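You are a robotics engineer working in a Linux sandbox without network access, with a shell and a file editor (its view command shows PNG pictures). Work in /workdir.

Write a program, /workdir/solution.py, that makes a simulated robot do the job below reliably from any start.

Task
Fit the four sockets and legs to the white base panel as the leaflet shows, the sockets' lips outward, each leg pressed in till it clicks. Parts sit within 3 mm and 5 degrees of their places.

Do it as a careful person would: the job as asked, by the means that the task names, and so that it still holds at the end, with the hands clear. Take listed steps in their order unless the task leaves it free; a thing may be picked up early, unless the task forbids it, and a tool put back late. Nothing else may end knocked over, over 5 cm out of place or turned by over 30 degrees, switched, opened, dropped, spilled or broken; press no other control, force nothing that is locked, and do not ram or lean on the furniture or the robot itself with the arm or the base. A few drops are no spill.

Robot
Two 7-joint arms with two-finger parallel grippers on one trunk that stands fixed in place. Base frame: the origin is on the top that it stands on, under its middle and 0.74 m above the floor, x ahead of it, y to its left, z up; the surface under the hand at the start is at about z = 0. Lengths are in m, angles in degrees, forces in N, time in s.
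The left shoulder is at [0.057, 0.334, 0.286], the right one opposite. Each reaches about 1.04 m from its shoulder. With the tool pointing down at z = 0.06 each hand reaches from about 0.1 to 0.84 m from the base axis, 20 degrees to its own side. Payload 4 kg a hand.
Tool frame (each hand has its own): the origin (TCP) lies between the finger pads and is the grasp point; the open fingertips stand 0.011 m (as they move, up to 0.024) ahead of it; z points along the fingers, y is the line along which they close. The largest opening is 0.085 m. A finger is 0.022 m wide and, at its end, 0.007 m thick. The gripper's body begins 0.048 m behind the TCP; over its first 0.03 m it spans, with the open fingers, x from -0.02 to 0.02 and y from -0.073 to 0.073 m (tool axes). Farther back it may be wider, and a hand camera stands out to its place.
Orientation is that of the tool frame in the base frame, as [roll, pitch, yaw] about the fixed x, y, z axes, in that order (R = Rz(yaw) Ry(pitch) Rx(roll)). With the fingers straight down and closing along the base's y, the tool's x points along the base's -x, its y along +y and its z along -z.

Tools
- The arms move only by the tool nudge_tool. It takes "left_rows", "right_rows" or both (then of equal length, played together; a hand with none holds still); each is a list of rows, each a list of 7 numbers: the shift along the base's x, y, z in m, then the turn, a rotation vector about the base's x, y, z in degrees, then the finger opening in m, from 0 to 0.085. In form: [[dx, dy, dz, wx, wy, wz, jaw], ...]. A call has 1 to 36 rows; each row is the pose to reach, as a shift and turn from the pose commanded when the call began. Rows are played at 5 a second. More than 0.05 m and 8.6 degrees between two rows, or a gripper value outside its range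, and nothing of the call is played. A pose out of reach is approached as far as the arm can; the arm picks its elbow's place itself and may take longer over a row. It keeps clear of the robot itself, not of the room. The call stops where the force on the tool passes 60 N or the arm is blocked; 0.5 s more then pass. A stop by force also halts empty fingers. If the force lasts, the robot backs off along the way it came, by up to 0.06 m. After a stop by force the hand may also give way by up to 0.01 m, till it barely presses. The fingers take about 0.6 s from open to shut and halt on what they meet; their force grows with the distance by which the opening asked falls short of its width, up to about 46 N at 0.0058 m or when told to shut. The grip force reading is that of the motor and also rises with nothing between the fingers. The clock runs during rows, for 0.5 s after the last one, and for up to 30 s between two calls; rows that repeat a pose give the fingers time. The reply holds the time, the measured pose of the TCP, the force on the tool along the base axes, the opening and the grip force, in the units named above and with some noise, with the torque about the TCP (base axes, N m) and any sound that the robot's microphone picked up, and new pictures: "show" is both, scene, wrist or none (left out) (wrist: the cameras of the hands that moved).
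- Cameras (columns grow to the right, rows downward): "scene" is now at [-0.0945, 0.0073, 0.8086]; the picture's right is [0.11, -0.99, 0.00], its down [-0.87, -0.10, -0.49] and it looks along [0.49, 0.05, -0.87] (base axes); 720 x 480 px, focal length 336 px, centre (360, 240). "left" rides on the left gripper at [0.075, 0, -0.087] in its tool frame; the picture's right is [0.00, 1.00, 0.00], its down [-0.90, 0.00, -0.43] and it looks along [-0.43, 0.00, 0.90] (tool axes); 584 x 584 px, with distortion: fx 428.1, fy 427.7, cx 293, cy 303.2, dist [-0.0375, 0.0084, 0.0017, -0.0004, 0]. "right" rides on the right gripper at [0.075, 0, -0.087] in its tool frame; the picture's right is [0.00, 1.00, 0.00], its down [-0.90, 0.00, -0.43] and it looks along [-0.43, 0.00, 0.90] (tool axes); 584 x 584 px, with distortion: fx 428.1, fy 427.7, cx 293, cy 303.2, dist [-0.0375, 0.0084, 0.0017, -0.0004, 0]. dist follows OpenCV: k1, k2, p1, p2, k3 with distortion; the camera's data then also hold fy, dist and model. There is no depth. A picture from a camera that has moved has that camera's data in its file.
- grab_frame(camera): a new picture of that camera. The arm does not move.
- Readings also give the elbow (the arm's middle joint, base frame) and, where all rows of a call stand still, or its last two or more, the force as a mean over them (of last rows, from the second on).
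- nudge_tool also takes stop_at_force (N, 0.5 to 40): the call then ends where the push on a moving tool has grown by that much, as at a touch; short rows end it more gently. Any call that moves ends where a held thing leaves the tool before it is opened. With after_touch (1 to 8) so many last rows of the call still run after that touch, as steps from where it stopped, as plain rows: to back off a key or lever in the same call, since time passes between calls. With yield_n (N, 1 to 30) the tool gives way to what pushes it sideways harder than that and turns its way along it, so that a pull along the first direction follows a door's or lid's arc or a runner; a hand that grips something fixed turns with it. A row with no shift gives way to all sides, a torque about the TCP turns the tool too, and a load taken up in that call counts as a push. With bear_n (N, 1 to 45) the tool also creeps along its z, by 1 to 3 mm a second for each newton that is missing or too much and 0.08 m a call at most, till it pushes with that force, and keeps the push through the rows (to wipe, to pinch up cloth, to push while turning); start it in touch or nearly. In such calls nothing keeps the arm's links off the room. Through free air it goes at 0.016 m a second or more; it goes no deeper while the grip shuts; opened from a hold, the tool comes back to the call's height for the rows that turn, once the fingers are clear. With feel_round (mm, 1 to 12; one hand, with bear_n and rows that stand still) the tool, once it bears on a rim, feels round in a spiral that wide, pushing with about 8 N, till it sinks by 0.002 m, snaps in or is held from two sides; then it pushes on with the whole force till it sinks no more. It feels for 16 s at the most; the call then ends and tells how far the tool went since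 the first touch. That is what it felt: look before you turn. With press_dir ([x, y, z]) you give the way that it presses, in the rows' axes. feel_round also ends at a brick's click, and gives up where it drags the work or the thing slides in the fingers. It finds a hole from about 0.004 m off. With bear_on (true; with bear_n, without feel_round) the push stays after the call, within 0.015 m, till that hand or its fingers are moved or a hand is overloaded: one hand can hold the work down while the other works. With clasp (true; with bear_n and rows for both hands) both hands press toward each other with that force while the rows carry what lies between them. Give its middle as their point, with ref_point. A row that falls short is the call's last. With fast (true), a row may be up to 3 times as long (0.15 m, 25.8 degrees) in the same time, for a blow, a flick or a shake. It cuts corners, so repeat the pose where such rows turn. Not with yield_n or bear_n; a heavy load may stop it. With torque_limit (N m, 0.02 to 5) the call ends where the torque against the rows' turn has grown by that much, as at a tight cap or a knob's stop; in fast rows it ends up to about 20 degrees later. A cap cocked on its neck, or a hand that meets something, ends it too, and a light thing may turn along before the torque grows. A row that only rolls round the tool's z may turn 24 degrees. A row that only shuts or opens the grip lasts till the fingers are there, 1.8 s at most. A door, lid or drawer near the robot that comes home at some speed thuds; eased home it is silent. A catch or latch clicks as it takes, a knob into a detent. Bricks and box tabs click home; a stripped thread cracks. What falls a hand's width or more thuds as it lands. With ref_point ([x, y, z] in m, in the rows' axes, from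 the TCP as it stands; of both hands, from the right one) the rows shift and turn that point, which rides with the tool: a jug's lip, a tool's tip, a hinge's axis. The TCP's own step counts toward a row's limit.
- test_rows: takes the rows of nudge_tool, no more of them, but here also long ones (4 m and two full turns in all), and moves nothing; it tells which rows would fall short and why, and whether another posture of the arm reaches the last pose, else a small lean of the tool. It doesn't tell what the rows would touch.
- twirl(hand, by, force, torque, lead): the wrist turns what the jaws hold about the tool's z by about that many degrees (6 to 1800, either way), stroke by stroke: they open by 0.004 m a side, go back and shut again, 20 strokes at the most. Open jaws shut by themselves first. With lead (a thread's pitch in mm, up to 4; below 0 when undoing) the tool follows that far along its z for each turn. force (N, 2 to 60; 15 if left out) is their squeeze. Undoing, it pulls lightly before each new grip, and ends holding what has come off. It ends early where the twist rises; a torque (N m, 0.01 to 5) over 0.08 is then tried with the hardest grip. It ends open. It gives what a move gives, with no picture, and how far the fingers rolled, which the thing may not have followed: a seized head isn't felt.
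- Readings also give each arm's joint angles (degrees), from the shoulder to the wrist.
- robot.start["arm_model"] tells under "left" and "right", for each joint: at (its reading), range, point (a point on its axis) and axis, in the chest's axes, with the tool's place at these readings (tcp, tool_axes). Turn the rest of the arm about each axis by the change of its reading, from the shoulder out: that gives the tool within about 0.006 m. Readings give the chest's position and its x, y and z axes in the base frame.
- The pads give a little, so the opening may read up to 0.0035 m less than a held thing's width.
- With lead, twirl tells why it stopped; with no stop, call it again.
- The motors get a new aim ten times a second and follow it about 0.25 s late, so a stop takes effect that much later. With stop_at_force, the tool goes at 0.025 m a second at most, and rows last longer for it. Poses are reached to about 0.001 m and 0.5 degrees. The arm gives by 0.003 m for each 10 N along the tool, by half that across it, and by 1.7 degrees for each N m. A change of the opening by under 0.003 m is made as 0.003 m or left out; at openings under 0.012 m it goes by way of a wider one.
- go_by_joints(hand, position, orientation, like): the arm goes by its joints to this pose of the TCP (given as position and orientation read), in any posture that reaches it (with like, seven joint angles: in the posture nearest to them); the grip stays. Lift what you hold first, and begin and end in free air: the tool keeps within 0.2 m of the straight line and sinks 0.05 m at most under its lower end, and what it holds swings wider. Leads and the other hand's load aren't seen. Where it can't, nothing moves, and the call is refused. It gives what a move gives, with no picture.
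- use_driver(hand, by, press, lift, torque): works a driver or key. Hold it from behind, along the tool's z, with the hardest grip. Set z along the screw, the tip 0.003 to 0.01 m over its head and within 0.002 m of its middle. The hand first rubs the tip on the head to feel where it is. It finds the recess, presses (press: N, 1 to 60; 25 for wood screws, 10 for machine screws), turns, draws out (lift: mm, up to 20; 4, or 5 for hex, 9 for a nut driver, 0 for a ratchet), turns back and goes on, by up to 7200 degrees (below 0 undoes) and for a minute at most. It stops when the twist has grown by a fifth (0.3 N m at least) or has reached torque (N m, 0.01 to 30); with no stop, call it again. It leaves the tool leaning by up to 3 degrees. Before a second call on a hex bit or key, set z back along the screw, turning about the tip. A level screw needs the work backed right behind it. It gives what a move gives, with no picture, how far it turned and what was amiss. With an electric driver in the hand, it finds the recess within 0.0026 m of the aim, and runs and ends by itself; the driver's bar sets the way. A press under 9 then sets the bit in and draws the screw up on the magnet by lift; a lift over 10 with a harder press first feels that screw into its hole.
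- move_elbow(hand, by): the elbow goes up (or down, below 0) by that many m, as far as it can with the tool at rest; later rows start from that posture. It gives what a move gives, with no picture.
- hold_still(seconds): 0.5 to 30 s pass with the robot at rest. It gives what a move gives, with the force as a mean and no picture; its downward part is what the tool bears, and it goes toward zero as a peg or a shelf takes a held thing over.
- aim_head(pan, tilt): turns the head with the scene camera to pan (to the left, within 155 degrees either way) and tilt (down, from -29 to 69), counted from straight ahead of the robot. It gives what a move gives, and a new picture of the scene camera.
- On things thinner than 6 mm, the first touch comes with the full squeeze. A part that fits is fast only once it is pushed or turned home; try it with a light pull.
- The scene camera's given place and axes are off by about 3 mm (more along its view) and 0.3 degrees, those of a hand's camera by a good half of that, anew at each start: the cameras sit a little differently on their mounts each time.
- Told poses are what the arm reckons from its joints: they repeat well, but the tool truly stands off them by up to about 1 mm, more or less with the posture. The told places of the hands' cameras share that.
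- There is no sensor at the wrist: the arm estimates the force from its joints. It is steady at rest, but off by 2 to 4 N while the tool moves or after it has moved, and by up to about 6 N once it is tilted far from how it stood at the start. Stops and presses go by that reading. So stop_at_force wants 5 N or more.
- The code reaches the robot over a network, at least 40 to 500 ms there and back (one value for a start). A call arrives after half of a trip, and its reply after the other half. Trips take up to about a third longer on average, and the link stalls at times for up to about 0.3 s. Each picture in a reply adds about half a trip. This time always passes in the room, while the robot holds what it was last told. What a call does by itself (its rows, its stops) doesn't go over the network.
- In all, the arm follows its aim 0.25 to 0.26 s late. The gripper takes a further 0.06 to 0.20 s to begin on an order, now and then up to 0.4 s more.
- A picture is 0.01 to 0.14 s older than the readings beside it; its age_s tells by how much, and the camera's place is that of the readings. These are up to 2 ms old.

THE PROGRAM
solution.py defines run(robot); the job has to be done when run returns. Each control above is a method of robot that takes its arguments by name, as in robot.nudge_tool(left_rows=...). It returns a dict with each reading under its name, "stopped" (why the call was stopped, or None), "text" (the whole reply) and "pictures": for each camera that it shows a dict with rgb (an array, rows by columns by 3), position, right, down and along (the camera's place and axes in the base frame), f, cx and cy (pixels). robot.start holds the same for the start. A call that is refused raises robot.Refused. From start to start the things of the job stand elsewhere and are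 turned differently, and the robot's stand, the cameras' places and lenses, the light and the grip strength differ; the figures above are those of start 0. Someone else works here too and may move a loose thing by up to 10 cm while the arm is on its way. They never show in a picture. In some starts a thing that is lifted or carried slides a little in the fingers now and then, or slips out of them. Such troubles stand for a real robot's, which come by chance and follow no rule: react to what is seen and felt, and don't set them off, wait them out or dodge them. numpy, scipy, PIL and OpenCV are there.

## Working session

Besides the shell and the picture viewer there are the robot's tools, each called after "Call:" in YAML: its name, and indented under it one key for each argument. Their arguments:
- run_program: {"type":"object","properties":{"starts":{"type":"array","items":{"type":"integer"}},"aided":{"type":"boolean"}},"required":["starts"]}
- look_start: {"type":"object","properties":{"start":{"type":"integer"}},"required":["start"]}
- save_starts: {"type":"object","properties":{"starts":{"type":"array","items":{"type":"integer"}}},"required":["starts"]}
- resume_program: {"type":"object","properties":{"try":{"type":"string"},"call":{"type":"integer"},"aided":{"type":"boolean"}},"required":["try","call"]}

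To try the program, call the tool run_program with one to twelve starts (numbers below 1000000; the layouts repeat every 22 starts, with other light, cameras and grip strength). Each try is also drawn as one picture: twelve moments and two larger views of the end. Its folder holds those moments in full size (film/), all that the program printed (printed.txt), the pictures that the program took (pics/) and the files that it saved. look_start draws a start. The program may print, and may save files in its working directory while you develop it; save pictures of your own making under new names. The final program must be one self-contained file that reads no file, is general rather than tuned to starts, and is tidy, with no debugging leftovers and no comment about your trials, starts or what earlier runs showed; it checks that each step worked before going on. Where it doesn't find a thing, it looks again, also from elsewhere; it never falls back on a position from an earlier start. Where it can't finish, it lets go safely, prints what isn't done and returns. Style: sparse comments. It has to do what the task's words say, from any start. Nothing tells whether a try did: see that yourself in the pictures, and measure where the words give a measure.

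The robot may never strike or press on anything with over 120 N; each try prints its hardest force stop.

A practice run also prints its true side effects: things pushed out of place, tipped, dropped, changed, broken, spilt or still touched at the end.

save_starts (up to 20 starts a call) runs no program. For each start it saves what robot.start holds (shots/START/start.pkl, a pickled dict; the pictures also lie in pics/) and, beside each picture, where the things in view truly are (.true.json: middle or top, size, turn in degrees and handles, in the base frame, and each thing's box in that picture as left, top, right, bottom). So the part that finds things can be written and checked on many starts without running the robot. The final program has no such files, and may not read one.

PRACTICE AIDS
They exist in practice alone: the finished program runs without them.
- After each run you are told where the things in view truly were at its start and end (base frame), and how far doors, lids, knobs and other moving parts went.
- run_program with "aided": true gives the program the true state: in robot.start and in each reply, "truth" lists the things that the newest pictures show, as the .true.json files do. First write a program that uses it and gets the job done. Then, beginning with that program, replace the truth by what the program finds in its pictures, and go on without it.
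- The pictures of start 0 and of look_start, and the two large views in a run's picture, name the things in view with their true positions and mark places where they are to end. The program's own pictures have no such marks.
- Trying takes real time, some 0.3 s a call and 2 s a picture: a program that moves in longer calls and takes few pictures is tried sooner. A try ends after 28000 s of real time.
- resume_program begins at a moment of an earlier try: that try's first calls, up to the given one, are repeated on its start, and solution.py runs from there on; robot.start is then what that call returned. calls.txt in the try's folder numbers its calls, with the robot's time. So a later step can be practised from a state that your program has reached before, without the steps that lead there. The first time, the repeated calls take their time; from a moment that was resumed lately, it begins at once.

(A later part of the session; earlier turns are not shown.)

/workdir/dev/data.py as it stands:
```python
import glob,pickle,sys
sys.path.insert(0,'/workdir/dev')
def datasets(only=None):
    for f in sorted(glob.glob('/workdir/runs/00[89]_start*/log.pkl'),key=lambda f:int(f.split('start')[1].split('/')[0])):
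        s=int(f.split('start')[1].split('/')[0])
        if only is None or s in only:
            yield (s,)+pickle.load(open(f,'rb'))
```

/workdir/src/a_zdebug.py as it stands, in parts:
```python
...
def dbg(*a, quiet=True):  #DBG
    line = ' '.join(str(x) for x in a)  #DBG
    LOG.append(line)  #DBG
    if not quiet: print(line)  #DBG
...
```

```bash
cd /workdir && cat src/c_view.py src/d_find.py; cat dev/build.sh dev/stats.py dev/around.sh
```

```text
# ---------------------------------------------------------------- pictures and model fitting

def ramp(value, low, high):
    return np.clip((value - low) / (high - low), 0, 1).astype(np.float32)


def sample(image, at, border=cv2.BORDER_REPLICATE):
    at = np.asarray(at, np.float32)
    if at.size == 0:
        return np.zeros(at.shape[:2] + image.shape[2:], np.float32)
    return cv2.remap(image, at[..., 0], at[..., 1], cv2.INTER_LINEAR, borderMode=border)


class View:
    """One picture with its camera. The parts are grey, the panel white, table and boards brown."""

    def __init__(self, picture, hidden=()):
        axes = np.array([picture["right"], picture["down"], picture["along"]], float).T
        self.T = self.told = pose(Rotation.from_matrix(axes).as_matrix(), picture["position"])
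        self.f = np.array([picture["f"], picture.get("fy", picture["f"])], float)
        self.centre = np.array([picture["cx"], picture["cy"]], float)
        self.dist = np.array(picture.get("dist", np.zeros(5)), float)
        self.rgb = cv2.GaussianBlur(np.asarray(picture["rgb"], np.float32), (0, 0), 0.8)
        self.light = self.rgb.mean(2)
        smooth = cv2.GaussianBlur(self.rgb, (0, 0), 0.8)
        self.blueness = np.log((smooth[..., 2] + 3) / (smooth[..., 0] + 3))
        self.slopes = np.dstack([cv2.Sobel(c, cv2.CV_32F, dx, 1 - dx) / 8 for dx in (1, 0)
                                 for c in (self.light, smooth[..., 2] - smooth[..., 0])])
        self.clear = np.zeros(self.light.shape, np.float32)
        self.clear[4:-18, 4:-4] = 1
        self.clear *= 1 - self.cover(hidden, 4)
        self.brown = self.grey = self.white = None

    def sort_colours(self, brown, panel=None):
        """Sets the masks. On the panel only what is darker than its surroundings counts as grey."""
        self.brown, self.grey = brown, ramp(self.blueness - brown + 0.14 * ramp(self.light, 60, 30), 0.13, 0.27)
        self.white = self.grey * ramp(self.light, 95, 165)
        if panel is not None:
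            on_panel = self.cover(hulls(PANEL, panel), 3) > 0
            if on_panel.any():
                size = int(0.1 * self.f[0] / max(self.T[2, 3], 0.15) / 4) | 1
                backdrop = np.where(on_panel, self.light, np.percentile(self.light[on_panel], 80))[::4, ::4]
                backdrop = cv2.morphologyEx(backdrop.astype(np.float32), cv2.MORPH_CLOSE, np.ones((size, size)))
                self.grey *= 1 - on_panel * ramp(self.light / cv2.resize(backdrop + 1, on_panel.shape[::-1]), 0.6, 0.85)

    def project(self, points):
        local = (np.asarray(points) - self.T[:3, 3]) @ self.T[:3, :3]
        x, y = (np.clip(local[..., i] / np.maximum(local[..., 2], 1e-3), -4, 4) for i in (0, 1))
        k1, k2, p1, p2, k3 = self.dist
        r = np.minimum(x * x + y * y, 2)
        gain = 1 + r * (k1 + r * (k2 + r * k3))
        return self.centre + self.f * np.stack([x * gain + 2 * p1 * x * y + p2 * (r + 2 * x * x),
                                                y * gain + 2 * p2 * x * y + p1 * (r + 2 * y * y)], -1)

    def cover(self, hulls, margin=0):
        """The mask of the pixels that these convex bodies cover."""
        mask = np.zeros(self.light.shape, np.uint8)
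        for points in hulls:
            cv2.fillConvexPoly(mask, cv2.convexHull(np.round(self.project(points)).astype(np.int32)), 1)
        return cv2.dilate(mask, np.ones((2 * margin + 1,) * 2, np.uint8))

    def masked(self, mask):
        view = copy.copy(self)
        view.clear = self.clear * mask
        return view

    def behind(self, things):
        """This view without the pixels that the things cover."""
        return self.masked(1 - self.cover([h for thing in things for h in hulls(*thing)], 3))

    def shows(self, pixels):
        return sample(self.clear, pixels.reshape(-1, 1, 2), cv2.BORDER_CONSTANT).reshape(pixels.shape[:-1]) > 0.5

    def edges(self, shape, T):
        """The shape's edges that this view can show: points, pixels, normals, outline flags, scale."""
        points, across, outline = shape.edges(apply(inverse(T), self.T[:3, 3]))
        points, across = apply(T, points), across @ T[:3, :3].T
        along = unit(np.cross(across, points - self.T[:3, 3]))
        pixels, ahead, aside = self.project(np.array([points, points + along * 1e-4, points + across * 1e-4]))
        normals = unit(ahead - pixels)[:, ::-1] * [1, -1]
        scale = ((aside - pixels) * normals).sum(1) / 1e-4
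        normals *= np.sign(scale)[:, None]
        keep = self.shows(pixels) & (np.abs(scale) > 1)
        return points[keep], across[keep], pixels[keep], normals[keep], outline[keep], np.abs(scale[keep])


def nearest_edges(view, pixels, normals, outline, reach, bright):
    """Offset in pixels along each normal to the likeliest edge, and that edge's weight."""
    steps = np.arange(-np.ceil(reach) - 1, np.ceil(reach) + 1.1, 0.5)
    at = pixels[:, None] + normals[:, None] * steps[:, None]
    slopes = sample(view.slopes, at)
    nx, ny = normals[:, :1, None], normals[:, 1:, None]
    rise = slopes[..., :2] * nx + slopes[..., 2:] * ny
    across = np.linalg.norm(rise, axis=2)
    aslant = np.linalg.norm(slopes[..., :2] * ny - slopes[..., 2:] * nx, axis=2)
    level = sample(view.light, at).mean(1, keepdims=True) + 25
    before, here, after = across[:, :-2], across[:, 1:-1], across[:, 2:]
    strength = np.maximum(here - 1.5 * aslant[:, 1:-1] - 0.35, 0) / level
    weight = np.where((here >= before) & (here > after), strength / (strength + 0.015), 0)
    inner, outer = at[:, 1:-1] - 2.5 * normals[:, None], at[:, 1:-1] + 2.5 * normals[:, None]
    if bright:
        falling = rise[:, 1:-1, 0] * np.where(outline, -1, 1)[:, None]
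        solid = np.where(outline[:, None, None], inner, outer)
        weight *= ramp(falling / level, 0.01, 0.05) * ramp(sample(view.light, solid), 60, 110)
    else:
        weight *= 0.1 + 0.9 * ramp(sample(view.grey, inner), 0.1, 0.6)
        weight *= 1 - 0.5 * outline[:, None] * sample(view.grey, outer)
    best = (weight * np.exp(-(steps[1:-1] / reach) ** 2)).argmax(1)
    i = np.arange(len(pixels)), best
    fine = 0.25 * (before[i] - after[i]) / np.minimum(before[i] - 2 * here[i] + after[i], -1e-6)
    return steps[1:-1][best] + np.clip(fine, -0.25, 0.25), weight[i]


def pulls(view, shape, T, reach):
    """Edge points, their directions, how far the picture pulls each of them, and with what weight."""
    points, across, pixels, normals, outline, scale = view.edges(shape, T)
    if len(points) == 0:
        return points, across, scale, scale
    span = max(reach * MM * np.median(scale), 1.5)
    offset, weight = nearest_edges(view, pixels, normals, outline, span, shape is PANEL)
    return points, across, offset / scale, weight * (scale / (1 + 0.5 * span)) ** 2 / (1 + (2 * offset / span) ** 2)


def fit_together(bodies, T, reaches, leeway):
    """Draws a frame onto the edges of its bodies, each (shape, pose in the frame, view).

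    The reaches, in mm, narrow from step to step; the leeway tells how far the frame may give.
    """
    first, stiffness = T, np.diag(1 / np.square(leeway))
    for reach in reaches:
        H, g = stiffness.copy(), stiffness @ difference(first, T)
        for shape, offset, view in bodies:
            points, across, pull, weight = pulls(view, shape, T @ offset, reach)
            J = np.c_[across, np.cross(points - T[:3, 3], across)]
            H += J.T @ (J * weight[:, None])
            g += J.T @ (weight * pull)
        T = nudged(T, np.linalg.solve(H, g))
    return T


def fit(shape, T, views, reaches, leeway=(0.02, 0.02, 0.02, 0.5, 0.5, 0.5)):
    return fit_together([(shape, np.eye(4), view) for view in views], T, reaches, leeway)


def calibrate(views, panel):
    """How a hand's camera sits on its mount, and the panel, from views of it at several wrist turns."""
    leeway = np.r_[0.02, 0.02, 0.001, 0.002, 0.002, 0.2, [0.002] * 3, [0.004] * 3, [0.0003] * 3 * len(views)]
    x = np.zeros(len(leeway))
    for reach in (6, 4, 3, 2, 1.5, 1, 1):
        H, g, T = np.diag(leeway ** -2), -x / leeway ** 2, nudged(panel, x[:6])
        for i, view in enumerate(views):
            own = slice(12 + 3 * i, 15 + 3 * i)
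            view.T = shifted(view.told @ nudged(np.eye(4), x[6:12]), x[own])
            points, across, pull, weight = pulls(view, PANEL, T, reach)
            J = np.zeros((len(points), len(x)))
            J[:, :6] = np.c_[across, np.cross(points - T[:3, 3], across)]
            J[:, 6:12] = -np.c_[across @ view.T[:3, :3], np.cross(points - view.T[:3, 3], across) @ view.T[:3, :3]]
            J[:, own] = -across
            H += J.T @ (J * weight[:, None])
            g += J.T @ (weight * pull)
        x += np.linalg.solve(H, g)
    mount = nudged(np.eye(4), x[6:12])
    for view in views:
        view.T = view.told @ mount
    return mount, nudged(panel, x[:6])


def support(shape, T, views):
    """How well the edges in the views bear the pose out, from 0 to 1; few edges prove little."""
    total, count = 0.0, 1.0
    for view in views:
        points, across, pixels, normals, outline, scale = view.edges(shape, T)
        if len(points):
            near = 0.8 + 0.3 * MM * scale
            offset, weight = nearest_edges(view, pixels, normals, outline, 2 * near.max(), shape is PANEL)
            total, count = total + (weight * np.exp(-(offset / near) ** 2)).sum(), count + len(points) + 40
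    return total / count
# ---------------------------------------------------------------- finding things

LYING = (0.02, 0.02, 1e-5, 1e-5, 1e-5, 0.2)
CONVINCING = {SOCKET: 0.3, LEG: 0.2, PANEL: 0.25}


class Patterns:
    """A shape's edges and silhouette from all sides, for a coarse search."""
    CELL, HALF, BINS, SLIDE = 3 * MM, 21, 8, 8

    def __init__(self, shape, directions):
        self.shape, self.turns = shape, []
        grid = np.mgrid[-self.HALF:self.HALF + 1:2, -self.HALF:self.HALF + 1:2].reshape(2, -1).T * self.CELL
        rows = []
        for direction in directions:
            R, eye = swing(direction, -Z), shape.middle + 0.45 * direction
            points, across, _ = shape.edges(eye)
            local = (points - eye) @ R.T
            flat = (local[:, :2] * 0.45 / local[:, 2:])[::2]
            slant = np.arctan2(*(across[::2] @ R.T)[:, 1::-1].T)
            rays = shape.middle + np.c_[grid, np.zeros(len(grid))] @ R
            inside = np.any([np.less(*p.span(eye, rays)) for p in shape.prisms], 0)
            around = (cv2.dilate(inside.reshape(self.HALF + 1, -1).astype(np.uint8), np.ones((3, 3))).ravel() > 0) & ~inside
            weights = np.r_[np.full(len(flat), 1 / len(flat)), np.full(inside.sum(), 0.7 / inside.sum()),
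                            np.full(around.sum(), -0.5 / around.sum())]
            for spin in np.arange(0, 360, 12):
                S = turn(Z, spin)
                cells = np.round(np.r_[flat, grid[inside], grid[around]] @ S[:2, :2].T / self.CELL).astype(int)
                cells = np.clip(cells + self.HALF, 0, 2 * self.HALF)
                layer = np.full(len(cells), self.BINS)
                layer[:len(flat)] = np.round((slant + np.radians(spin)) / np.pi * self.BINS) % self.BINS
                rows.append((np.ravel_multi_index((layer, cells[:, 1], cells[:, 0]), self.window()), weights))
                self.turns.append(S @ R)
        columns, weights = (np.concatenate(part) for part in zip(*rows))
        self.matrix = sparse.csr_matrix((weights.astype(np.float32), columns,
                                         np.cumsum([0] + [len(r[0]) for r in rows])),
                                        shape=(len(rows), np.prod(self.window())))

    def window(self):
        return self.BINS + 1, 2 * self.HALF + 1, 2 * self.HALF + 1

    def guesses(self, view, point, count):
        """The likeliest poses of the shape near the point."""
        frame = swing(Z, unit(point - view.T[:3, 3]))
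        size = 2 * (self.HALF + self.SLIDE) + 1
        v, u = (np.mgrid[:3 * size, :3 * size] - (3 * size - 1) / 2) * self.CELL / 3
        at = view.project(point + u[..., None] * frame[:, 0] + v[..., None] * frame[:, 1])
        clear = sample(view.clear, at, cv2.BORDER_CONSTANT)
        grey = sample(view.grey, at) * clear + 0.4 * (1 - clear)
        layers = cv2.GaussianBlur(np.dstack([np.log(sample(view.light, at) + 20), 0.4 * grey]), (0, 0), 0.8)
        gx, gy = (cv2.Sobel(layers, cv2.CV_32F, dx, 1 - dx) / 8 for dx in (1, 0))
        near_grey = cv2.dilate(grey, np.ones((3, 3))) * clear
        maps = []
        for a in np.arange(self.BINS) * np.pi / self.BINS:
            c, s = float(np.cos(a)), float(np.sin(a))
            edge = np.maximum(np.abs(gx * c + gy * s) - 1.2 * np.abs(gy * c - gx * s) - 0.004, 0).sum(2)
            edge = cv2.dilate(edge / (edge + 0.025) * near_grey, np.ones((3, 3)))
            maps.append(cv2.GaussianBlur(edge, (0, 0), 1.2))
        maps = np.array(maps + [grey], np.float32)[:, 1::3, 1::3]
        slides = np.lib.stride_tricks.sliding_window_view(maps, (2 * self.SLIDE + 1,) * 2, (1, 2))
        scores = self.matrix @ slides.reshape(self.matrix.shape[1], -1)
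        found = []
        for i in np.argsort(-scores.max(1))[:40 * count]:
            dv, du = (np.array(divmod(scores[i].argmax(), 2 * self.SLIDE + 1)) - self.SLIDE) * self.CELL
            R = frame @ self.turns[i]
            T = pose(R, point + du * frame[:, 0] + dv * frame[:, 1] - R @ self.shape.middle)
            if len(found) < count and all(unlike(self.shape, T, other)[1] > 25 for other in found):
                found.append(T)
        return found


def unlike(shape, A, B):
    """Distance and angle between two poses of a part; a leg's spin doesn't count."""
    distance = np.linalg.norm(apply(A, shape.middle) - apply(B, shape.middle))
    return distance, angle(A[:3, 2], B[:3, 2]) if shape is LEG else apart(A, B)[1]


def all_patterns():
    k = np.arange(160) + 0.5
    z, around = 1 - k / 80, k * np.pi * (3 - np.sqrt(5))
    sphere = np.c_[np.sqrt(1 - z * z) * np.cos(around), np.sqrt(1 - z * z) * np.sin(around), z]
    return [Patterns(SOCKET, sphere), Patterns(LEG, [turn(Y, a) @ Z for a in range(5, 180, 10)])]


def mosaic(views, layer, grid):
    """Each view's layer on the grid of points; NaN where the view doesn't show it."""
    found = []
    for view in views:
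        at = view.project(grid)
        found.append(np.where(sample(view.clear, at, cv2.BORDER_CONSTANT) > 0.5, sample(layer(view), at), np.nan))
    return np.array(found)


def level_grid(x0, x1, y0, y1, z, cell):
    x, y = np.mgrid[x0:x1:cell, y0:y1:cell]
    return np.dstack([x, y, np.full(x.shape, z)])


def table_blueness(views, side):
    grid = level_grid(0.3, 0.66, *sorted((0.24 * side, 0.56 * side)), 0, 4 * MM)
    return np.nanmedian(mosaic(views, lambda v: v.blueness, grid))


def find_panel(views):
    cell = 5 * MM
    grid = level_grid(0.1, 0.9, -0.45, 0.45, PANEL_TOP, cell)
    white = mosaic(views, lambda v: 0.5 * (v.white + v.grey), grid)
    seen = np.isfinite(white).sum(0)
    white = (np.nansum(white - 0.5, 0) / np.maximum(seen, 1)).astype(np.float32)
    offsets = level_grid(-0.25, 0.251, -0.27, 0.271, 0, cell)
    best = -np.inf, None
    for yaw in range(-40, 41, 2):
        beyond = (np.abs(offsets @ turn(Z, yaw))[..., :2] - PANEL.corners[:, :2].max(0)).max(2)
        kernel = (beyond < 0) * (1.0 + (beyond > -0.02)) - 2.0 * ((beyond > 0) & (beyond < 0.02))
        scores = cv2.filter2D(white, -1, kernel.astype(np.float32), borderType=cv2.BORDER_CONSTANT)
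        if scores.max() > best[0]:
            best = scores.max(), pose(turn(Z, yaw), grid[np.unravel_index(scores.argmax(), scores.shape)])
    return fit(PANEL, best[1], views, (12, 8, 5, 3, 2), LYING)


def find_leaflet(view, panel):
    """The stand's pose, from the pale area that its sheet and its base cover in the scene picture."""
    pale = (ramp(view.blueness - view.brown, 0.05, 0.2) - 0.5) * (1 - view.cover(hulls(PANEL, panel)))
    corners = LEAFLET.corners

    def place(x):
        return pose(turn(Z, x[2] * 250) @ UPRIGHT, (x[0], x[1], 0))

    def misfit(x):
        T = place(x)
        return -(pale * view.cover([apply(T, corners[[0, 1, 4, 5]]), apply(T, corners[[1, 2, 5, 6]])])).sum()

    x = np.array([panel[0, 3] - 0.3, panel[1, 3], 0])
    for step in (0.016, 0.016, 0.016, 0.008, 0.008, 0.004, 0.004):
        x = min((x + step * np.array(d) - step for d in np.ndindex(3, 3, 3)), key=misfit)
    return place(x)


def boards_under(legs):
    """Legs that lie side by side in their cradles tell where their board is."""
    cradled = [T for T in legs if abs(T[2, 3] - 0.041) < 0.006 and abs(T[2, 2]) < 0.1]
    return [pose(turn(Z, heading(-A[:3, 2] - B[:3, 2])), (A[:3, 3] + B[:3, 3] + 0.1225 * (A[:3, 2] + B[:3, 2])) * [0.5, 0.5, 0])
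            for i, A in enumerate(cradled) for B in cradled[:i] if abs(apart(A, B)[0] - 0.09) < 0.01]


def rate(shape, T, views):
    """Edge support, lessened where the silhouette doesn't stand out or the part couldn't lie so."""
    inside, around = np.zeros(2), np.zeros(2)
    for view in views:
        body = view.cover(hulls(shape, T))
        for total, mask in ((inside, body), (around, cv2.dilate(body, np.ones((13, 13), np.uint8)) - body)):
            where = (mask > 0) & (view.clear > 0)
            total += view.grey[where].sum(), where.sum() + 1
    filled, lowest = inside[0] / inside[1], apply(T, shape.corners)[:, 2].min()
    return (support(shape, T, views) * ramp(filled, 0.3, 0.8) * ramp(filled - around[0] / around[1], 0.1, 0.4)
            * ramp(lowest, -0.012, -0.005) * ramp(-lowest, -0.07, -0.05))


def identify(patterns, views, point):
    """The best-rated part near the point: (rating, shape, pose)."""
    probe = point + np.c_[circle(0.04, n=8), np.zeros(8)]
    views = sorted((v for v in views if v.shows(v.project(probe)).sum() > 4),
                   key=lambda v: -v.shows(v.project(probe)).sum() + np.linalg.norm(v.T[:3, 3] - point))[:3]
    tried = []
    for lead in views[:2]:
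        for kind in patterns:
            for T in kind.guesses(lead, point, 4 if kind.shape is SOCKET else 2):
                T = fit(kind.shape, T, [lead], (5, 4), (0.006,) * 3 + (0.3,) * 3)
                T = fit(kind.shape, T, views, (7, 5, 3, 2))
                tried.append((rate(kind.shape, T, views), kind.shape, T))
    if not tried:
        return 0, None, None
    _, shape, T = max(tried, key=lambda t: t[0])
    T = fit(shape, T, views, (3, 2, 1.5, 1))
    return rate(shape, T, views), shape, T


def find_parts(patterns, views, bounds, known=()):
    """Sockets and legs within the bounds, other than the known ones, as (shape, pose)."""
    cell = 4 * MM
    grid = level_grid(bounds[0] - 0.08, bounds[1] + 0.08, bounds[2] - 0.08, bounds[3] + 0.08, 0.03, cell)
    untried = np.zeros(grid.shape[:2])
    untried[20:-20, 20:-20] = 1
    found = []
    for _ in range(24):
        bodies = [h for shape, T in list(known) + found for h in hulls(shape, T)]
        grey = mosaic(views, lambda v: v.grey * (1 - v.cover(bodies, 2)), grid)
        seen = np.isfinite(grey).sum(0)
        grey = np.where(seen > 0, 0.5 * np.nansum(grey, 0) / np.maximum(seen, 1)
                        + 0.5 * np.nan_to_num(grey, nan=1).min(0), 0).astype(np.float32)
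        grey -= cv2.morphologyEx(grey, cv2.MORPH_OPEN, np.ones((21, 21)))
        blobs = (cv2.GaussianBlur(grey, (0, 0), 4) - 0.5 * cv2.GaussianBlur(grey, (0, 0), 12)) * untried
        if blobs.max() < 0.25:
            break
        point = grid[np.unravel_index(blobs.argmax(), blobs.shape)]
        rating, shape, T = identify(patterns, views, point)
        dbg('seed', point[:2], 'blob %.2f rating %.2f' % (blobs.max(), rating), NAMES.get(shape), quiet=True)  #DBG
        untried *= np.linalg.norm(grid - point, axis=2) > 0.025
        if shape and rating > CONVINCING[shape] and all(np.linalg.norm(apply(T, shape.middle) - apply(U, other.middle)) > 0.025
                                 for other, U in list(known) + found):
            found.append((shape, T))
    return found


#!/bin/sh
# build.sh [final]: concatenates src into solution.py; "final" drops the #DBG lines
cd /workdir
if [ "$1" = final ]; then cat src/*.py | grep -v '#DBG' > solution.py; else cat src/*.py > solution.py; fi
python3 -m py_compile solution.py && wc -l solution.py
import sys,glob,re
for f in sorted(sum((glob.glob(f'/workdir/runs/{a}*/dbg.txt') for a in sys.argv[1:]),[]),key=lambda f:(f.split('_start')[0],int(f.split('start')[1].split('/')[0]))):
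    out=[]
    for l in open(f):
        if l.startswith('== step'):
            w=l.split(); out.append('|'+w[2][0]+w[3][0].upper())
            g=[float(x) for x in re.findall(r'-?\d+\.?\d*',l.split(']')[1].split('[')[1])]
            if w[3]=='leg': out[-1]+='%d'%round(g[2]*-10)
        elif l.startswith('held'):
            s=[float(x) for x in re.findall(r'-?\d+\.?\d*',l.split('slid')[1].split('ratings')[0])]
            d=sum(x*x for x in s[:3])**.5
            if d>2 or s[3]>2: out.append('~%.0fmm/%.0f°'%(d,s[3]))
        elif l.startswith('!!'): out.append('!'+' '.join(l.split()[3:])[:32])
    print(f.split('/')[3],' '.join(out))
#!/bin/sh
# around.sh RUN NTH BEFORE AFTER [width]: log lines around the nth trouble
f=/workdir/runs/$1/dbg.txt
n=$(grep -v '^  view' $f | grep -n '^!!' | sed -n "$2p" | cut -d: -f1)
grep -v '^  view' $f | sed -n "$((n-$3)),$((n+$4))p" | sed -e 's/the force on the tool changed by as much as was asked[^[]*/TOUCH/' -e 's/  */ /g' -e 's/\[ /[/g' -e "s/{'stop_at_force': /sf/" | cut -c1-${5:-330}
```

Call:
run_program:
  starts: [5,8,10]

```text
start 5: the program ran to its end; ended at 535 s after 186 calls; force stops 0; side effects: none; picture: runs/016_start5/film.png
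truly, at the start (base frame, m): cabinet base panel middle [0.472, -0.006, 0.009], turned 89.0 degrees; leg socket middle [0.322, -0.407, 0.021], turned 68.0 degrees; leg socket middle [0.402, -0.325, 0.035], turned -177.0 degrees; leg socket middle [0.363, 0.355, 0.033], turned 0.0 degrees; leg socket middle [0.408, 0.471, 0.021], turned -36.0 degrees; plinth leg middle [0.559, -0.407, 0.041], turned 93.0 degrees; plinth leg middle [0.554, -0.317, 0.041], turned 93.0 degrees; plinth leg middle [0.525, 0.276, 0.041], turned 80.0 degrees; plinth leg middle [0.54, 0.365, 0.041], turned 80.0 degrees; leg parts board middle [0.464, 0.332, 0.02], turned 80.0 degrees; leg leaflet middle [0.178, -0.022, 0.133], turned 95.0 degrees; leg parts board middle [0.487, -0.366, 0.02], turned 93.0 degrees
truly, at the end (base frame, m): cabinet base panel middle [0.473, -0.006, 0.009], turned 89.0 degrees; leg socket middle [0.554, -0.174, 0.028], turned -91.0 degrees; leg socket middle [0.384, -0.171, 0.028], turned -91.0 degrees; leg socket middle [0.391, 0.162, 0.028], turned 89.0 degrees; leg socket middle [0.561, 0.158, 0.028], turned 89.0 degrees; plinth leg middle [0.384, -0.154, 0.079], turned 179.0 degrees; plinth leg middle [0.554, -0.158, 0.079], turned 155.0 degrees; plinth leg middle [0.561, 0.142, 0.079], turned 22.0 degrees; plinth leg middle [0.391, 0.146, 0.079], turned -2.0 degrees; leg parts board middle [0.487, -0.366, 0.02], turned 93.0 degrees; leg parts board middle [0.464, 0.332, 0.02], turned 80.0 degrees
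press 1 force 30 click at 0.6
press 3 force 31 click at -0.9
press 0 force 20 click at 0.6
the fingers didn't get the leg; looking again
press 2 force 28 click at -1.2
Done: four sockets and four legs are in.

start 8: the program ran to its end; ended at 827 s after 314 calls; force stops 0; side effects: none; picture: runs/016_start8/film.png
truly, at the start (base frame, m): cabinet base panel middle [0.467, 0.005, 0.009], turned 88.0 degrees; leg socket middle [0.43, -0.475, 0.022], turned 87.0 degrees; leg socket middle [0.356, -0.249, 0.021], turned -117.0 degrees; leg socket middle [0.427, 0.49, 0.021], turned 53.0 degrees; leg socket middle [0.622, 0.094, 0.021], turned -94.0 degrees; plinth leg middle [0.58, -0.397, 0.041], turned 89.0 degrees; plinth leg middle [0.582, -0.307, 0.041], turned 89.0 degrees; plinth leg middle [0.572, 0.291, 0.041], turned 89.0 degrees; plinth leg middle [0.574, 0.381, 0.041], turned 89.0 degrees; leg parts board middle [0.511, -0.351, 0.02], turned 89.0 degrees; leg parts board middle [0.503, 0.337, 0.02], turned 89.0 degrees; leg leaflet middle [0.172, -0.022, 0.133], turned 86.0 degrees
truly, at the end (base frame, m): cabinet base panel middle [0.467, 0.005, 0.009], turned 88.0 degrees; leg socket middle [0.546, -0.164, 0.028], turned -92.0 degrees; leg socket middle [0.377, -0.158, 0.028], turned -92.0 degrees; leg socket middle [0.388, 0.174, 0.028], turned 88.0 degrees; leg socket middle [0.558, 0.168, 0.028], turned 88.0 degrees; plinth leg middle [0.377, -0.142, 0.079], turned 178.0 degrees; plinth leg middle [0.547, -0.147, 0.079], turned 154.0 degrees; plinth leg middle [0.388, 0.158, 0.079], turned -48.0 degrees; plinth leg middle [0.557, 0.152, 0.079], turned 22.0 degrees; leg parts board middle [0.511, -0.351, 0.02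], turned 89.0 degrees; leg parts board middle [0.503, 0.337, 0.02], turned 89.0 degrees
the socket left the fingers; looking again
the leg left the fingers; looking again
the far left seat isn't as expected; looking again
the far left seat isn't as expected; looking again
the leg left the fingers; looking again
the near left seat isn't as expected; looking again
the near left seat isn't as expected; looking again
the fingers didn't get the leg; looking again
press 3 force 21 click at -0.9
the leg left the fingers; looking again
press 0 force 30 click at 0.3
press 1 force 28 click at 0.4
the fingers didn't get the leg; looking again
press 2 force 29 click at -0.9
Done: four sockets and four legs are in.

start 10: the program ran to its end; ended at 568 s after 207 calls; force stops 0; side effects: none; picture: runs/016_start10/film.png
truly, at the start (base frame, m): cabinet base panel middle [0.465, 0.0, 0.009], turned 90.0 degrees; leg socket middle [0.413, -0.473, 0.022], turned 86.0 degrees; leg socket middle [0.37, -0.248, 0.029], turned -157.0 degrees; leg socket middle [0.421, 0.248, 0.03], turned 39.0 degrees; leg socket middle [0.359, 0.422, 0.034], turned 91.0 degrees; plinth leg middle [0.555, -0.39, 0.041], turned 91.0 degrees; plinth leg middle [0.554, -0.3, 0.041], turned 91.0 degrees; plinth leg middle [0.55, 0.295, 0.041], turned 90.0 degrees; plinth leg middle [0.55, 0.385, 0.041], turned 90.0 degrees; leg parts board middle [0.48, 0.34, 0.02], turned 90.0 degrees; leg parts board middle [0.485, -0.346, 0.02], turned 91.0 degrees; leg leaflet middle [0.175, 0.019, 0.133], turned 90.0 degrees
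truly, at the end (base frame, m): cabinet base panel middle [0.465, 0.0, 0.009], turned 90.0 degrees; leg socket middle [0.55, -0.167, 0.028], turned -90.0 degrees; leg socket middle [0.38, -0.167, 0.028], turned -90.0 degrees; leg socket middle [0.38, 0.166, 0.028], turned 90.0 degrees; leg socket middle [0.55, 0.166, 0.028], turned 90.0 degrees; plinth leg middle [0.38, -0.15, 0.079], turned -180.0 degrees; plinth leg middle [0.55, -0.15, 0.079], turned 156.0 degrees; plinth leg middle [0.55, 0.15, 0.079], turned 24.0 degrees; plinth leg middle [0.38, 0.15, 0.079], turned 0.0 degrees; leg parts board middle [0.485, -0.346, 0.02], turned 91.0 degrees; leg parts board middle [0.48, 0.34, 0.02], turned 90.0 degrees
the socket left the fingers; looking again
the socket left the fingers; looking again
press 1 force 32 click at 0.6
press 3 force 38 click at -0.3
press 0 force 36 click at 0.6
press 2 force 28 click at -0.4
Done: four sockets and four legs are in.
```

```bash
cd /workdir && cat > dev/stats.py <<'EOF'
import sys,glob,re
for f in sorted(sum((glob.glob(f'/workdir/runs/{a}*/dbg.txt') for a in sys.argv[1:]),[]),key=lambda f:(f.split('_start')[0],int(f.split('start')[1].split('/')[0]))):
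    out=[]
    for l in open(f):
        if l.startswith('== step'):
            w=l.split(); out.append('|'+w[2][0]+w[3][0].upper()+l.split(']')[1].split()[0][0]+{'0.041':'','0.057':'plate','0.0528':'','0.033':'shaft'}.get(w[-1],w[-1]))
        elif l.startswith('== lay'): out.append('LAY')
        elif l.startswith('wide'): out.append('W')
        elif l.startswith('held'):
            s=[float(x) for x in re.findall(r'-?\d+\.?\d*',l.split('slid')[1].split('ratings')[0])]
            d=sum(x*x for x in s[:3])**.5
            if d>2 or s[3]>2: out.append('~%.0fmm/%.0f°'%(d,s[3]))
        elif l.startswith('!!'): out.append('!'+' '.join(l.split()[3:])[:32])
    print(f.split('/')[3],' '.join(out))
EOF
python3 dev/stats.py 016; dev/around.sh 016_start5 1 12 3
```

```text
016_start5 |rS2 |lS0 |lS1 |rS3 |lL1 |rL3 |lL0 |rL2shaft !fingers didn't get the leg |rL2
016_start8 |lS1 |rS2 ~2mm/2° |lS0 |rS3 !socket left the fingers |rS3 |lL1 W ~6mm/50° LAY !leg left the fingers |lL1shaft !far left seat isn't as expected ~4mm/4° !far left seat isn't as expected !leg left the fingers |lL0shaft ~3mm/2° !near left seat isn't as expected !near left seat isn't as expected LAY |rL3shaft !fingers didn't get the leg |rL3 |lL0shaft !leg left the fingers |lL0shaft |lL1 |rL2shaft !fingers didn't get the leg |rL2
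016_start10 |rS2 |lS0 |lS1 !socket left the fingers |lS1 |rS3 !socket left the fingers |rS3 ~0mm/3° |lL1 |rL3 ~0mm/2° |lL0 |rL2 ~6mm/2°
press 0 force 20 click at 0.6
 l t397.1 n4 [0.391 0.143 0.196] off [-0.2 -0.5 -0.1 0. 0. 0. ] F [0.3 0.2 0.2] gap 0.0 q [13, 19, -20, 108, 8, 55, 53]
 l t399.0 n1 [0.391 0.143 0.195] off [-0.1 0. -0.3 -0. 0.1 0. ] F [0.3 0.2 0.1] gap 0.0851 q [13, 19, -20, 108, 8, 55, 53]
 l t402.6 n14 [0.437 0.471 0.32 ] off [-0.2 0.9 -0.2 -0. -0. 0.1] F [-0.6 0.1 1.2] gap 0.0851 q [-15, 13, 7, 89, -2, 78, 23]
plan right leg [0.563 -0.407 0.041] 2 cost 1.61 + 1.15 ('tilt 23', 0.033, array([-4., 60., 6., 46., -1., 97., 11.]), (array([-56., 74., -49., 124., -30., 28., 142.]), 89))
== step right leg [0.563 -0.407 0.041] 2 [39.9 0. -3.8] mm [-100.7 -0. 149.2] deg 0.033
 r t405.5 n9 [0.604 -0.405 0.126] off [0.6 0.4 -0.2 -0.2 0. 0. ] F [-0.2 -1.1 0.9] gap 0.0851 q [-4, 60, 6, 46, -1, 97, 11]
lying leg moved [1.1 1. -0.3 -0.2 0.3 -0.2] rating 0.41
 r t407.4 n4 [0.59 -0.405 0.089] off [0.1 0.1 -0.2 -0.1 0.2 0.2] F [2. -0.9 2.6] gap 0.0551 q [-4, 60, 6, 53, -1, 90, 11]
lying leg moved [-0.4 -0.3 -0.3 0.1 0. -0. ] rating 0.40
 r t410.3 n9 [0.574 -0.406 0.052] off [-0.1 -0.1 0.1 -0.1 0.1 0.2] F [0.5 1.1 2.8] gap 0.0551 sf10} q [-4, 60, 6, 59, -1, 83, 11]
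 r t412.3 n4 [0.574 -0.406 0.052] off [0.1 -0.1 0.4 -0.1 0.1 -0.3] F [1.1 -1.1 3.8] gap 0.0459 q [-4, 60, 6, 59, -1, 83, 11]
!! t412 the fingers didn't get the leg
 r t414.1 n4 [0.574 -0.406 0.052] off [0. 0.1 0. -0. -0. -0. ] F [0.7 0.1 3.5] gap 0.0584 q [-4, 60, 6, 59, -1, 83, 11]
 r t415.7 n4 [0.593 -0.405 0.098] off [-0.1 0. 0.3 -0. -0. -0. ] F [1.1 -0.3 0.8] gap 0.0584 q [-4, 60, 6, 51, -1, 92, 11]
 r t417.5 n4 [0.593 -0.405 0.138] off [-0.2 0.3 -0.5 0. -0.1 -0. ] F [0.8 -0.4 0.4] gap 0.0851 q [-4, 58, 6, 48, -1, 97, 11]
```

View /workdir/runs/016_start8/film.png

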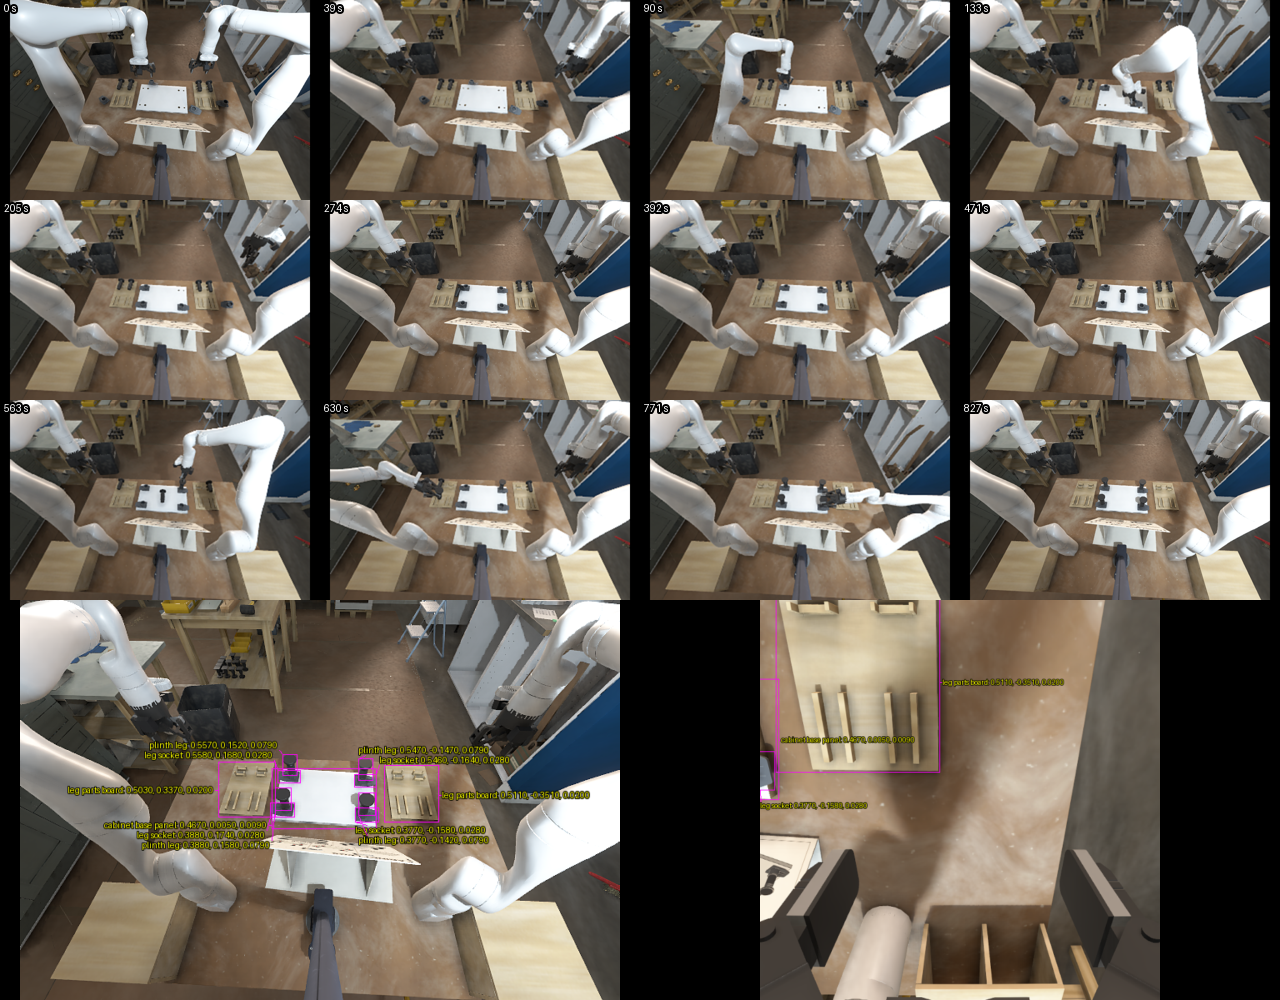

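```bash
cd /workdir && dev/around.sh 016_start8 2 22 2 260; echo ------; grep -n "^== step\|^!!\|^held\|^panel moved\|^== lay\|view #\|height" runs/016_start8/dbg.txt | sed -n '/rL\|left leg/,$p' | awk '/view #/{v=$NF; next} {print v, $0}' | cut -c1-200 | head -70
```

```text
 r t237.3 n3 [0.543 -0.148 0.07 ] off [-0.4 -0.1 0.1 -0.1 -0.1 0.1] F [0.6 0. -0.9] gap 0.0413 q [12, 39, -19, 106, 42, 29, -63]
 r t240.7 n14 [0.544 -0.148 0.054] off [0. -0. 4.4 0.2 0.1 0. ] F [-2.3 -1.3 7.5] gap 0.0413 sf10} q [13, 41, -18, 106, 43, 27, -64]
held socket slid [-0.1 0. -0.1] turned 0.2 ratings [0.51 0.51 0.51 0.51 0.51 0.31]
socket 3 height 0.5
 r t243.0 n4 [0.544 -0.148 0.054] off [-0.1 0.3 0.1 0. 0.1 0. ] F [0.2 -0.2 -0.6] gap 0.0612 q [13, 41, -18, 106, 43, 27, -64]
 r t244.6 n5 [0.526 -0.148 0.117] off [0.4 -0.7 -4.1 0. 0. -0. ] F [-0.3 -0.3 -1.1] gap 0.0851 q [9, 33, -24, 106, 37, 35, -58]
lying socket moved [-0. 0.4 0. 0.3 -0.1 -0. ] rating 0.60
 r t247.8 n13 [0.431 -0.47 0.32 ] off [-0. 0.4 0.4 0.1 -0.3 0. ] F [-0.5 0. 0.5] gap 0.0851 q [-49, 15, -37, 90, 9, 78, 11]
 r t249.3 joints [0.431 -0.47 0.32 ] None q [-39. 14. -24. 89. 6. 78. 15.] wanted [-37. 14. -21. 90. 5. 78. 16.]
plan left leg [0.576 0.292 0.042] 1 cost 0.83 + 1.07 ('tilt 15', 0.0528, array([2., 58., -3., 48., 2., 88., -4.]), (array([-56., 92., -70., 113., -9., 10., 112.]), -68))
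== step left leg [0.576 0.292 0.042] 1 [4.9 0. -0.9] mm [110.8 0. -141.8] deg 0.0528
 l t254.1 n11 [0.639 0.291 0.119] off [0. -0. -0.2 -0.1 -0.1 0.1] F [1.4 2.2 1.5] gap 0.0851 q [2, 58, -2, 48, 1, 88, -4]
lying leg moved [0.3 -0.9 -0.9 0.1 0.5 -0.1] rating 0.34
 l t255.6 n4 [0.629 0.29 0.079] off [-0.3 0.1 -0.5 -0.1 -0.1 0.2] F [0.9 0.8 0. ] gap 0.0752 q [2, 60, -2, 53, 1, 82, -4]
lying leg moved [0.1 -0.3 -0. 0.4 -0.1 0. ] rating 0.32
 l t257.8 n8 [0.619 0.291 0.041] off [-0.4 0.6 0.1 -0.1 0.1 0.2] F [0.4 -0.4 1.2] gap 0.0752 sf10} q [2, 61, -2, 58, 1, 76, -4]
 l t259.6 n4 [0.619 0.29 0.041] off [-0.2 0.2 0.5 -0.1 0. -0.4] F [0. -0.2 -0.2] gap 0.0528 q [2, 61, -2, 58, 1, 76, -3]
 l t261.5 n4 [0.62 0.29 0.101] off [0.5 0.2 -0.2 -0. -0.1 0. ] F [0.7 0.6 -1.5] gap 0.0528 q [2, 57, -3, 56, 1, 83, -3]
wide search
held leg slid [-2.5 -0.1 5.9] turned 50.1 ratings [0.27 0.27 0.27 0.26 0.25 0.25]
== lay down leg [506.3 26.8 70.2] mm [28.7 -109.3 19.4] deg
 l t267.0 n16 [0.571 0.176 0.162] off [63.1 148.1 26.8 3.1 -16.3 -16.4] F [2.2 -0.2 -1.1] gap 0.0437 stopped in row 9 (left hand): the held thing left the tool; the commanded pose is now the ['heard: thud'] q [8, 55, -4, 50, -10, 97, -23]
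!! t267 the leg left the fingers
 l t268.6 n4 [0.571 0.176 0.162] off [-0.2 -0.1 -0.3 -0.1 -0. 0. ] F [2.1 -0.8 -1. ] gap 0.0556 q [8, 55, -4, 51, -10, 97, -23]
 l t269.9 n4 [0.591 0.183 0.207] off [-0.5 0.5 -0.1 -0. -0. 0.1] F [-0.1 0.3 -0.8] gap 0.0556 q [7, 57, -4, 38, -10, 107, -24]
------
 224:== step left leg [0.576 0.292 0.042] 1 [ 4.9  0.  -0.9] mm [ 110.8    0.  -141.8] deg 0.0528
#45 236:held leg slid [-2.5 -0.1  5.9] turned 50.1 ratings [0.27 0.27 0.27 0.26 0.25 0.25]
#45 237:== lay down leg [506.3  26.8  70.2] mm [  28.7 -109.3   19.4] deg
#45 239:!! t267 the leg left the fingers
#48 261:== step left leg [0.519 0.215 0.034] 1 [49.1  0.  -7.6] mm [ 100.7    0.  -149.2] deg 0.033
#51 272:held leg slid [0.1 0.4 0.1] turned 0.6 ratings [0.36 0.36 0.21 0.21 0.2  0.14]
#52 275:held leg slid [-0.2  0.2 -0.1] turned 0.1 ratings [0.39 0.37 0.25 0.23 0.23 0.21]
#52 276:panel moved [-0.3 -0.7 -0.2] mm [ 0.1  0.1 -0. ] deg support 0.63 seat 0.00
#52 277:!! t306 the far left seat isn't as expected
#56 297:held leg slid [-0.8 -0.6  4.1] turned 3.8 ratings [0.4  0.39 0.28 0.24 0.2  0.18]
#56 298:panel moved [-0.2 -0.5 -0.4] mm [0.1 0.1 0. ] deg support 0.70 seat 0.00
#56 299:!! t334 the far left seat isn't as expected
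#56 303:!! t343 the leg left the fingers
#59 324:== step left leg [0.409 0.287 0.042] 0 [49.1 -0.  -7.6] mm [-100.7    0.   149.2] deg 0.033
#62 335:held leg slid [0.4 0.4 0.7] turned 0.5 ratings [0.42 0.29 0.25 0.25 0.23 0.22]
#63 339:held leg slid [-2.3 -0.2  2.4] turned 2.4 ratings [0.38 0.38 0.27 0.23 0.22 0.22]
#63 340:panel moved [ 0.1 -0.5 -0.5] mm [ 0.2  0.  -0. ] deg support 0.68 seat 0.00
#63 341:!! t386 the near left seat isn't as expected
#67 361:held leg slid [-0.  -0.1  0.1] turned 0.1 ratings [0.38 0.38 0.24 0.24 0.23 0.18]
#67 362:panel moved [-0.1 -0.6 -0.5] mm [ 0.2  0.  -0.1] deg support 0.67 seat 0.00
#67 363:!! t415 the near left seat isn't as expected
#70 381:== lay down leg [514.4   6.1  45. ] mm [ -0.1 -89.2  -0.1] deg
#76 428:== step right leg [ 0.587 -0.307  0.04 ] 3 [39.9  0.  -3.8] mm [-100.7   -0.   149.2] deg 0.033
#78 437:!! t499 the fingers didn't get the leg
#81 461:== step right leg [ 0.587 -0.307  0.04 ] 3 [ 4.9  0.  -0.9] mm [-110.8   -0.   141.8] deg 0.0528
#84 472:held leg slid [-0.5  0.2  0.8] turned 0.2 ratings [0.39 0.39 0.26 0.26 0.2  0.14]
#85 475:held leg slid [ 0.  -0.  -0.1] turned 1.9 ratings [0.4  0.4  0.4  0.4  0.39 0.39]
#85 476:panel moved [-0.4 -0.3 -0.6] mm [0.1 0.  0. ] deg support 0.68 seat 0.55
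#86 479:held leg slid [-0.  -0.   0.2] turned 0.2 ratings [0.4  0.39 0.32 0.28 0.28 0.27]
#87 483:held leg slid [-0.3  0.2  0.5] turned 0.7 ratings [0.37 0.34 0.28 0.28 0.26 0.25]
#87 484:leg 3 height 0.5
#88 502:== step left leg [0.465 0.007 0.04 ] 0 [39.9  0.  -3.8] mm [-100.7   -0.   149.2] deg 0.033
#91 513:held leg slid [ 0.1 -0.1  1.1] turned 0.3 ratings [0.41 0.4  0.31 0.28 0.26 0.24]
#91 515:!! t587 the leg left the fingers
#94 540:== step left leg [0.43  0.035 0.04 ] 0 [39.9  0.  -3.8] mm [-100.7   -0.   149.2] deg 0.033
#97 551:held leg slid [-0.2 -0.1  0.4] turned 0.3 ratings [0.39 0.3  0.28 0.28 0.27 0.25]
#98 554:held leg slid [-0.7  0.1 -0.4] turned 0.8 ratings [0.38 0.36 0.26 0.24 0.24 0.24]
#98 555:panel moved [ 0.3 -0.8 -0.4] mm [0.1 0.  0. ] deg support 0.69 seat 0.50
#99 558:held leg slid [ 0.  -0.1  0. ] turned 0.1 ratings [0.4  0.36 0.29 0.29 0.25 0.22]
#100 562:held leg slid [ 0.   0.1 -0. ] turned 0.1 ratings [0.36 0.34 0.27 0.26 0.26 0.23]
#100 563:leg 0 height 2.1
#101 582:== step left leg [0.577 0.381 0.042] 1 [ 4.9  0.  -0.9] mm [ 110.8   -0.  -141.8] deg 0.0528
#104 593:held leg slid [ 0.2 -0.   0.2] turned 0.2 ratings [0.34 0.34 0.25 0.22 0.14 0.11]
#105 596:held leg slid [-0.   0.  -0.2] turned 0.2 ratings [0.37 0.36 0.36 0.35 0.35 0.25]
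#105 597:panel moved [-0.3 -0.  -0. ] mm [0.1 0.  0. ] deg support 0.69 seat 0.53
#106 600:held leg slid [-0.  -0.   0.1] turned 0.0 ratings [0.4  0.39 0.39 0.26 0.25 0.24]
#107 604:held leg slid [ 0.1  0.1 -0.2] turned 0.2 ratings [0.39 0.38 0.37 0.33 0.29 0.23]
#107 605:leg 1 height 2.1
#108 626:== step right leg [ 0.585 -0.397  0.04 ] 2 [39.9  0.  -3.8] mm [-100.7    0.   149.2] deg 0.033
#110 635:!! t722 the fingers didn't get the leg
#113 660:== step right leg [ 0.585 -0.398  0.04 ] 2 [ 4.9 -0.  -0.9] mm [-110.8   -0.   141.8] deg 0.0528
#116 671:held leg slid [-0.1  0.1  0.2] turned 0.1 ratings [0.38 0.36 0.26 0.25 0.18 0.11]
#117 674:held leg slid [0.1 0.  0. ] turned 0.1 ratings [0.39 0.36 0.36 0.35 0.26 0.23]
#117 675:panel moved [-0.4 -0.7 -0.6] mm [0.1 0.1 0.1] deg support 0.72 seat 0.57
#118 678:held leg slid [-0.1  0.1  0.2] turned 0.2 ratings [0.43 0.3  0.29 0.27 0.24 0.23]
#119 682:held leg slid [-0.6 -0.   0.5] turned 0.9 ratings [0.37 0.33 0.29 0.26 0.22 0.22]
#119 683:leg 2 height 0.1
```

```bash
cd /workdir && cat dev/show.py dev/lib.py dev/util.py 2>/dev/null | head -80; python3 dev/show.py 016_start8 45 51 52 63 98 99
```

```text
# show.py RUN ids... : raw kept views (with the held part's outline)
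exec(open('/workdir/dev/lib.py').read())
K=kept(sys.argv[1]); ims=[]
for i in sys.argv[2:]:
    v=keptview(K[int(i)]); im=overlay(v,[v.held] if v.held else []); cv2.putText(im,i,(5,25),0,.8,(255,0,255),2); ims.append(im)
save('a.png',grid(ims,3 if len(ims)!=4 else 2))
import sys,glob,pickle,time; sys.path.insert(0,'/workdir/dev')
for _f in sorted(glob.glob('/workdir/src/*.py')): exec(compile(open(_f).read(),_f,'exec'))
from util import *
from data import *
np.set_printoptions(precision=3,suppress=True,linewidth=200)
def toolpose(r,h): return pose(Rotation.from_euler('xyz', r[h + '_orientation'], degrees=True).as_matrix(), r[h + '_position'])
def mkview(r,h): return View(r['pictures'][h],[apply(toolpose(r,h),b) for b in fingers(r[h+'_finger_gap'])])
def overlay(v,items,s=1,c=None,h=None):
    im=gam(v.rgb.clip(0,255))
    o=np.zeros(2)
    if c is not None: im=crop(im,c,h,s); o=np.array(c)-h
    elif s!=1: im=cv2.resize(im,None,fx=s,fy=s); o=np.array([.5/s-.5]*2)
    im=np.ascontiguousarray(im)
    for shape,T in items:
        P,A,uv,n,ol,sc=v.edges(shape,T)
        for q,k in zip((uv-o)*s,ol): cv2.circle(im,tuple(int(x*8) for x in q),6,(255,0,0) if k else (255,255,0),-1,cv2.LINE_AA,3)
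    return im
def kept(run): return pickle.load(open(f'/workdir/runs/{run}/keep.pkl','rb'))
def keptview(k):
    h,_,r,mount,brown,panel,held=k[:7]
    if r['pictures'][h]['rgb'].ndim<3: r['pictures'][h]['rgb']=cv2.imdecode(r['pictures'][h]['rgb'],1)
    v=View(r['pictures'][h]); v.tool=pose(toolpose(r,h)[:3,:3],v.told[:3,3]-toolpose(r,h)[:3,:3]@CAMERA_AT)
    v.clear*=1-v.cover([apply(v.tool,b) for b in fingers(r[h+'_finger_gap'])],3)
    v.T=v.told@mount
    if brown is not None: v.sort_colours(brown,panel)
    v.panel=panel; v.held=held and ({'socket':SOCKET,'leg':LEG}[held[0]],v.tool@held[1])
    return v
def rv(p,w): return pose(from_rotvec(np.radians(w)),np.array(p)*MM)
import pickle,cv2,json,numpy as np
from scipy.spatial.transform import Rotation as Rot
def proj(p,X):
    X=np.atleast_2d(X)-p['position']
    x=X@p['right']/(X@p['along']); y=X@p['down']/(X@p['along'])
    if 'dist' in p:
        k1,k2,p1,p2,k3=p['dist']; r=x*x+y*y; g=1+r*(k1+r*(k2+r*k3))
        x,y=x*g+2*p1*x*y+p2*(r+2*x*x), y*g+p1*(r+2*y*y)+2*p2*x*y
    return np.c_[p['cx']+p['f']*x,p['cy']+p.get('fy',p['f'])*y]
def gam(im,g=0.55): return (255*(im/255.)**g).astype(np.uint8)
def grid(ims,n):
    ims=list(ims)
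    while len(ims)%n: ims.append(ims[0]*0)
    return np.vstack([np.hstack(ims[i:i+n]) for i in range(0,len(ims),n)])
def crop(im,c,h,s):
    M=np.array([[s,0,-(c[0]-h)*s],[0,s,-(c[1]-h)*s]],float)
    return cv2.warpAffine(im,M,(int(2*h*s),)*2,flags=cv2.INTER_CUBIC)
def save(n,im): cv2.imwrite('/workdir/v/'+n,np.ascontiguousarray(im[...,::-1]) if im.ndim==3 else im)
def loadpic(path):
    p={k:(np.array(v) if isinstance(v,list) else v) for k,v in json.load(open(path[:-4]+'.json')).items()}
    p['rgb']=cv2.imread(path)[...,::-1].copy(); return p
def ray(p,uv):
    uv=np.atleast_2d(np.array(uv,float))
    K=np.array([[p['f'],0,p['cx']],[0,p.get('fy',p['f']),p['cy']],[0,0,1]])
    n=cv2.undistortPoints(uv[:,None],K,np.array(p.get('dist',np.zeros(5)),float))[:,0]
    return n[:,:1]*p['right']+n[:,1:]*p['down']+p['along']
def back(p,uv,z):
    d=ray(p,uv); return p['position']+d*((z-p['position'][2])/d[:,2:])
```

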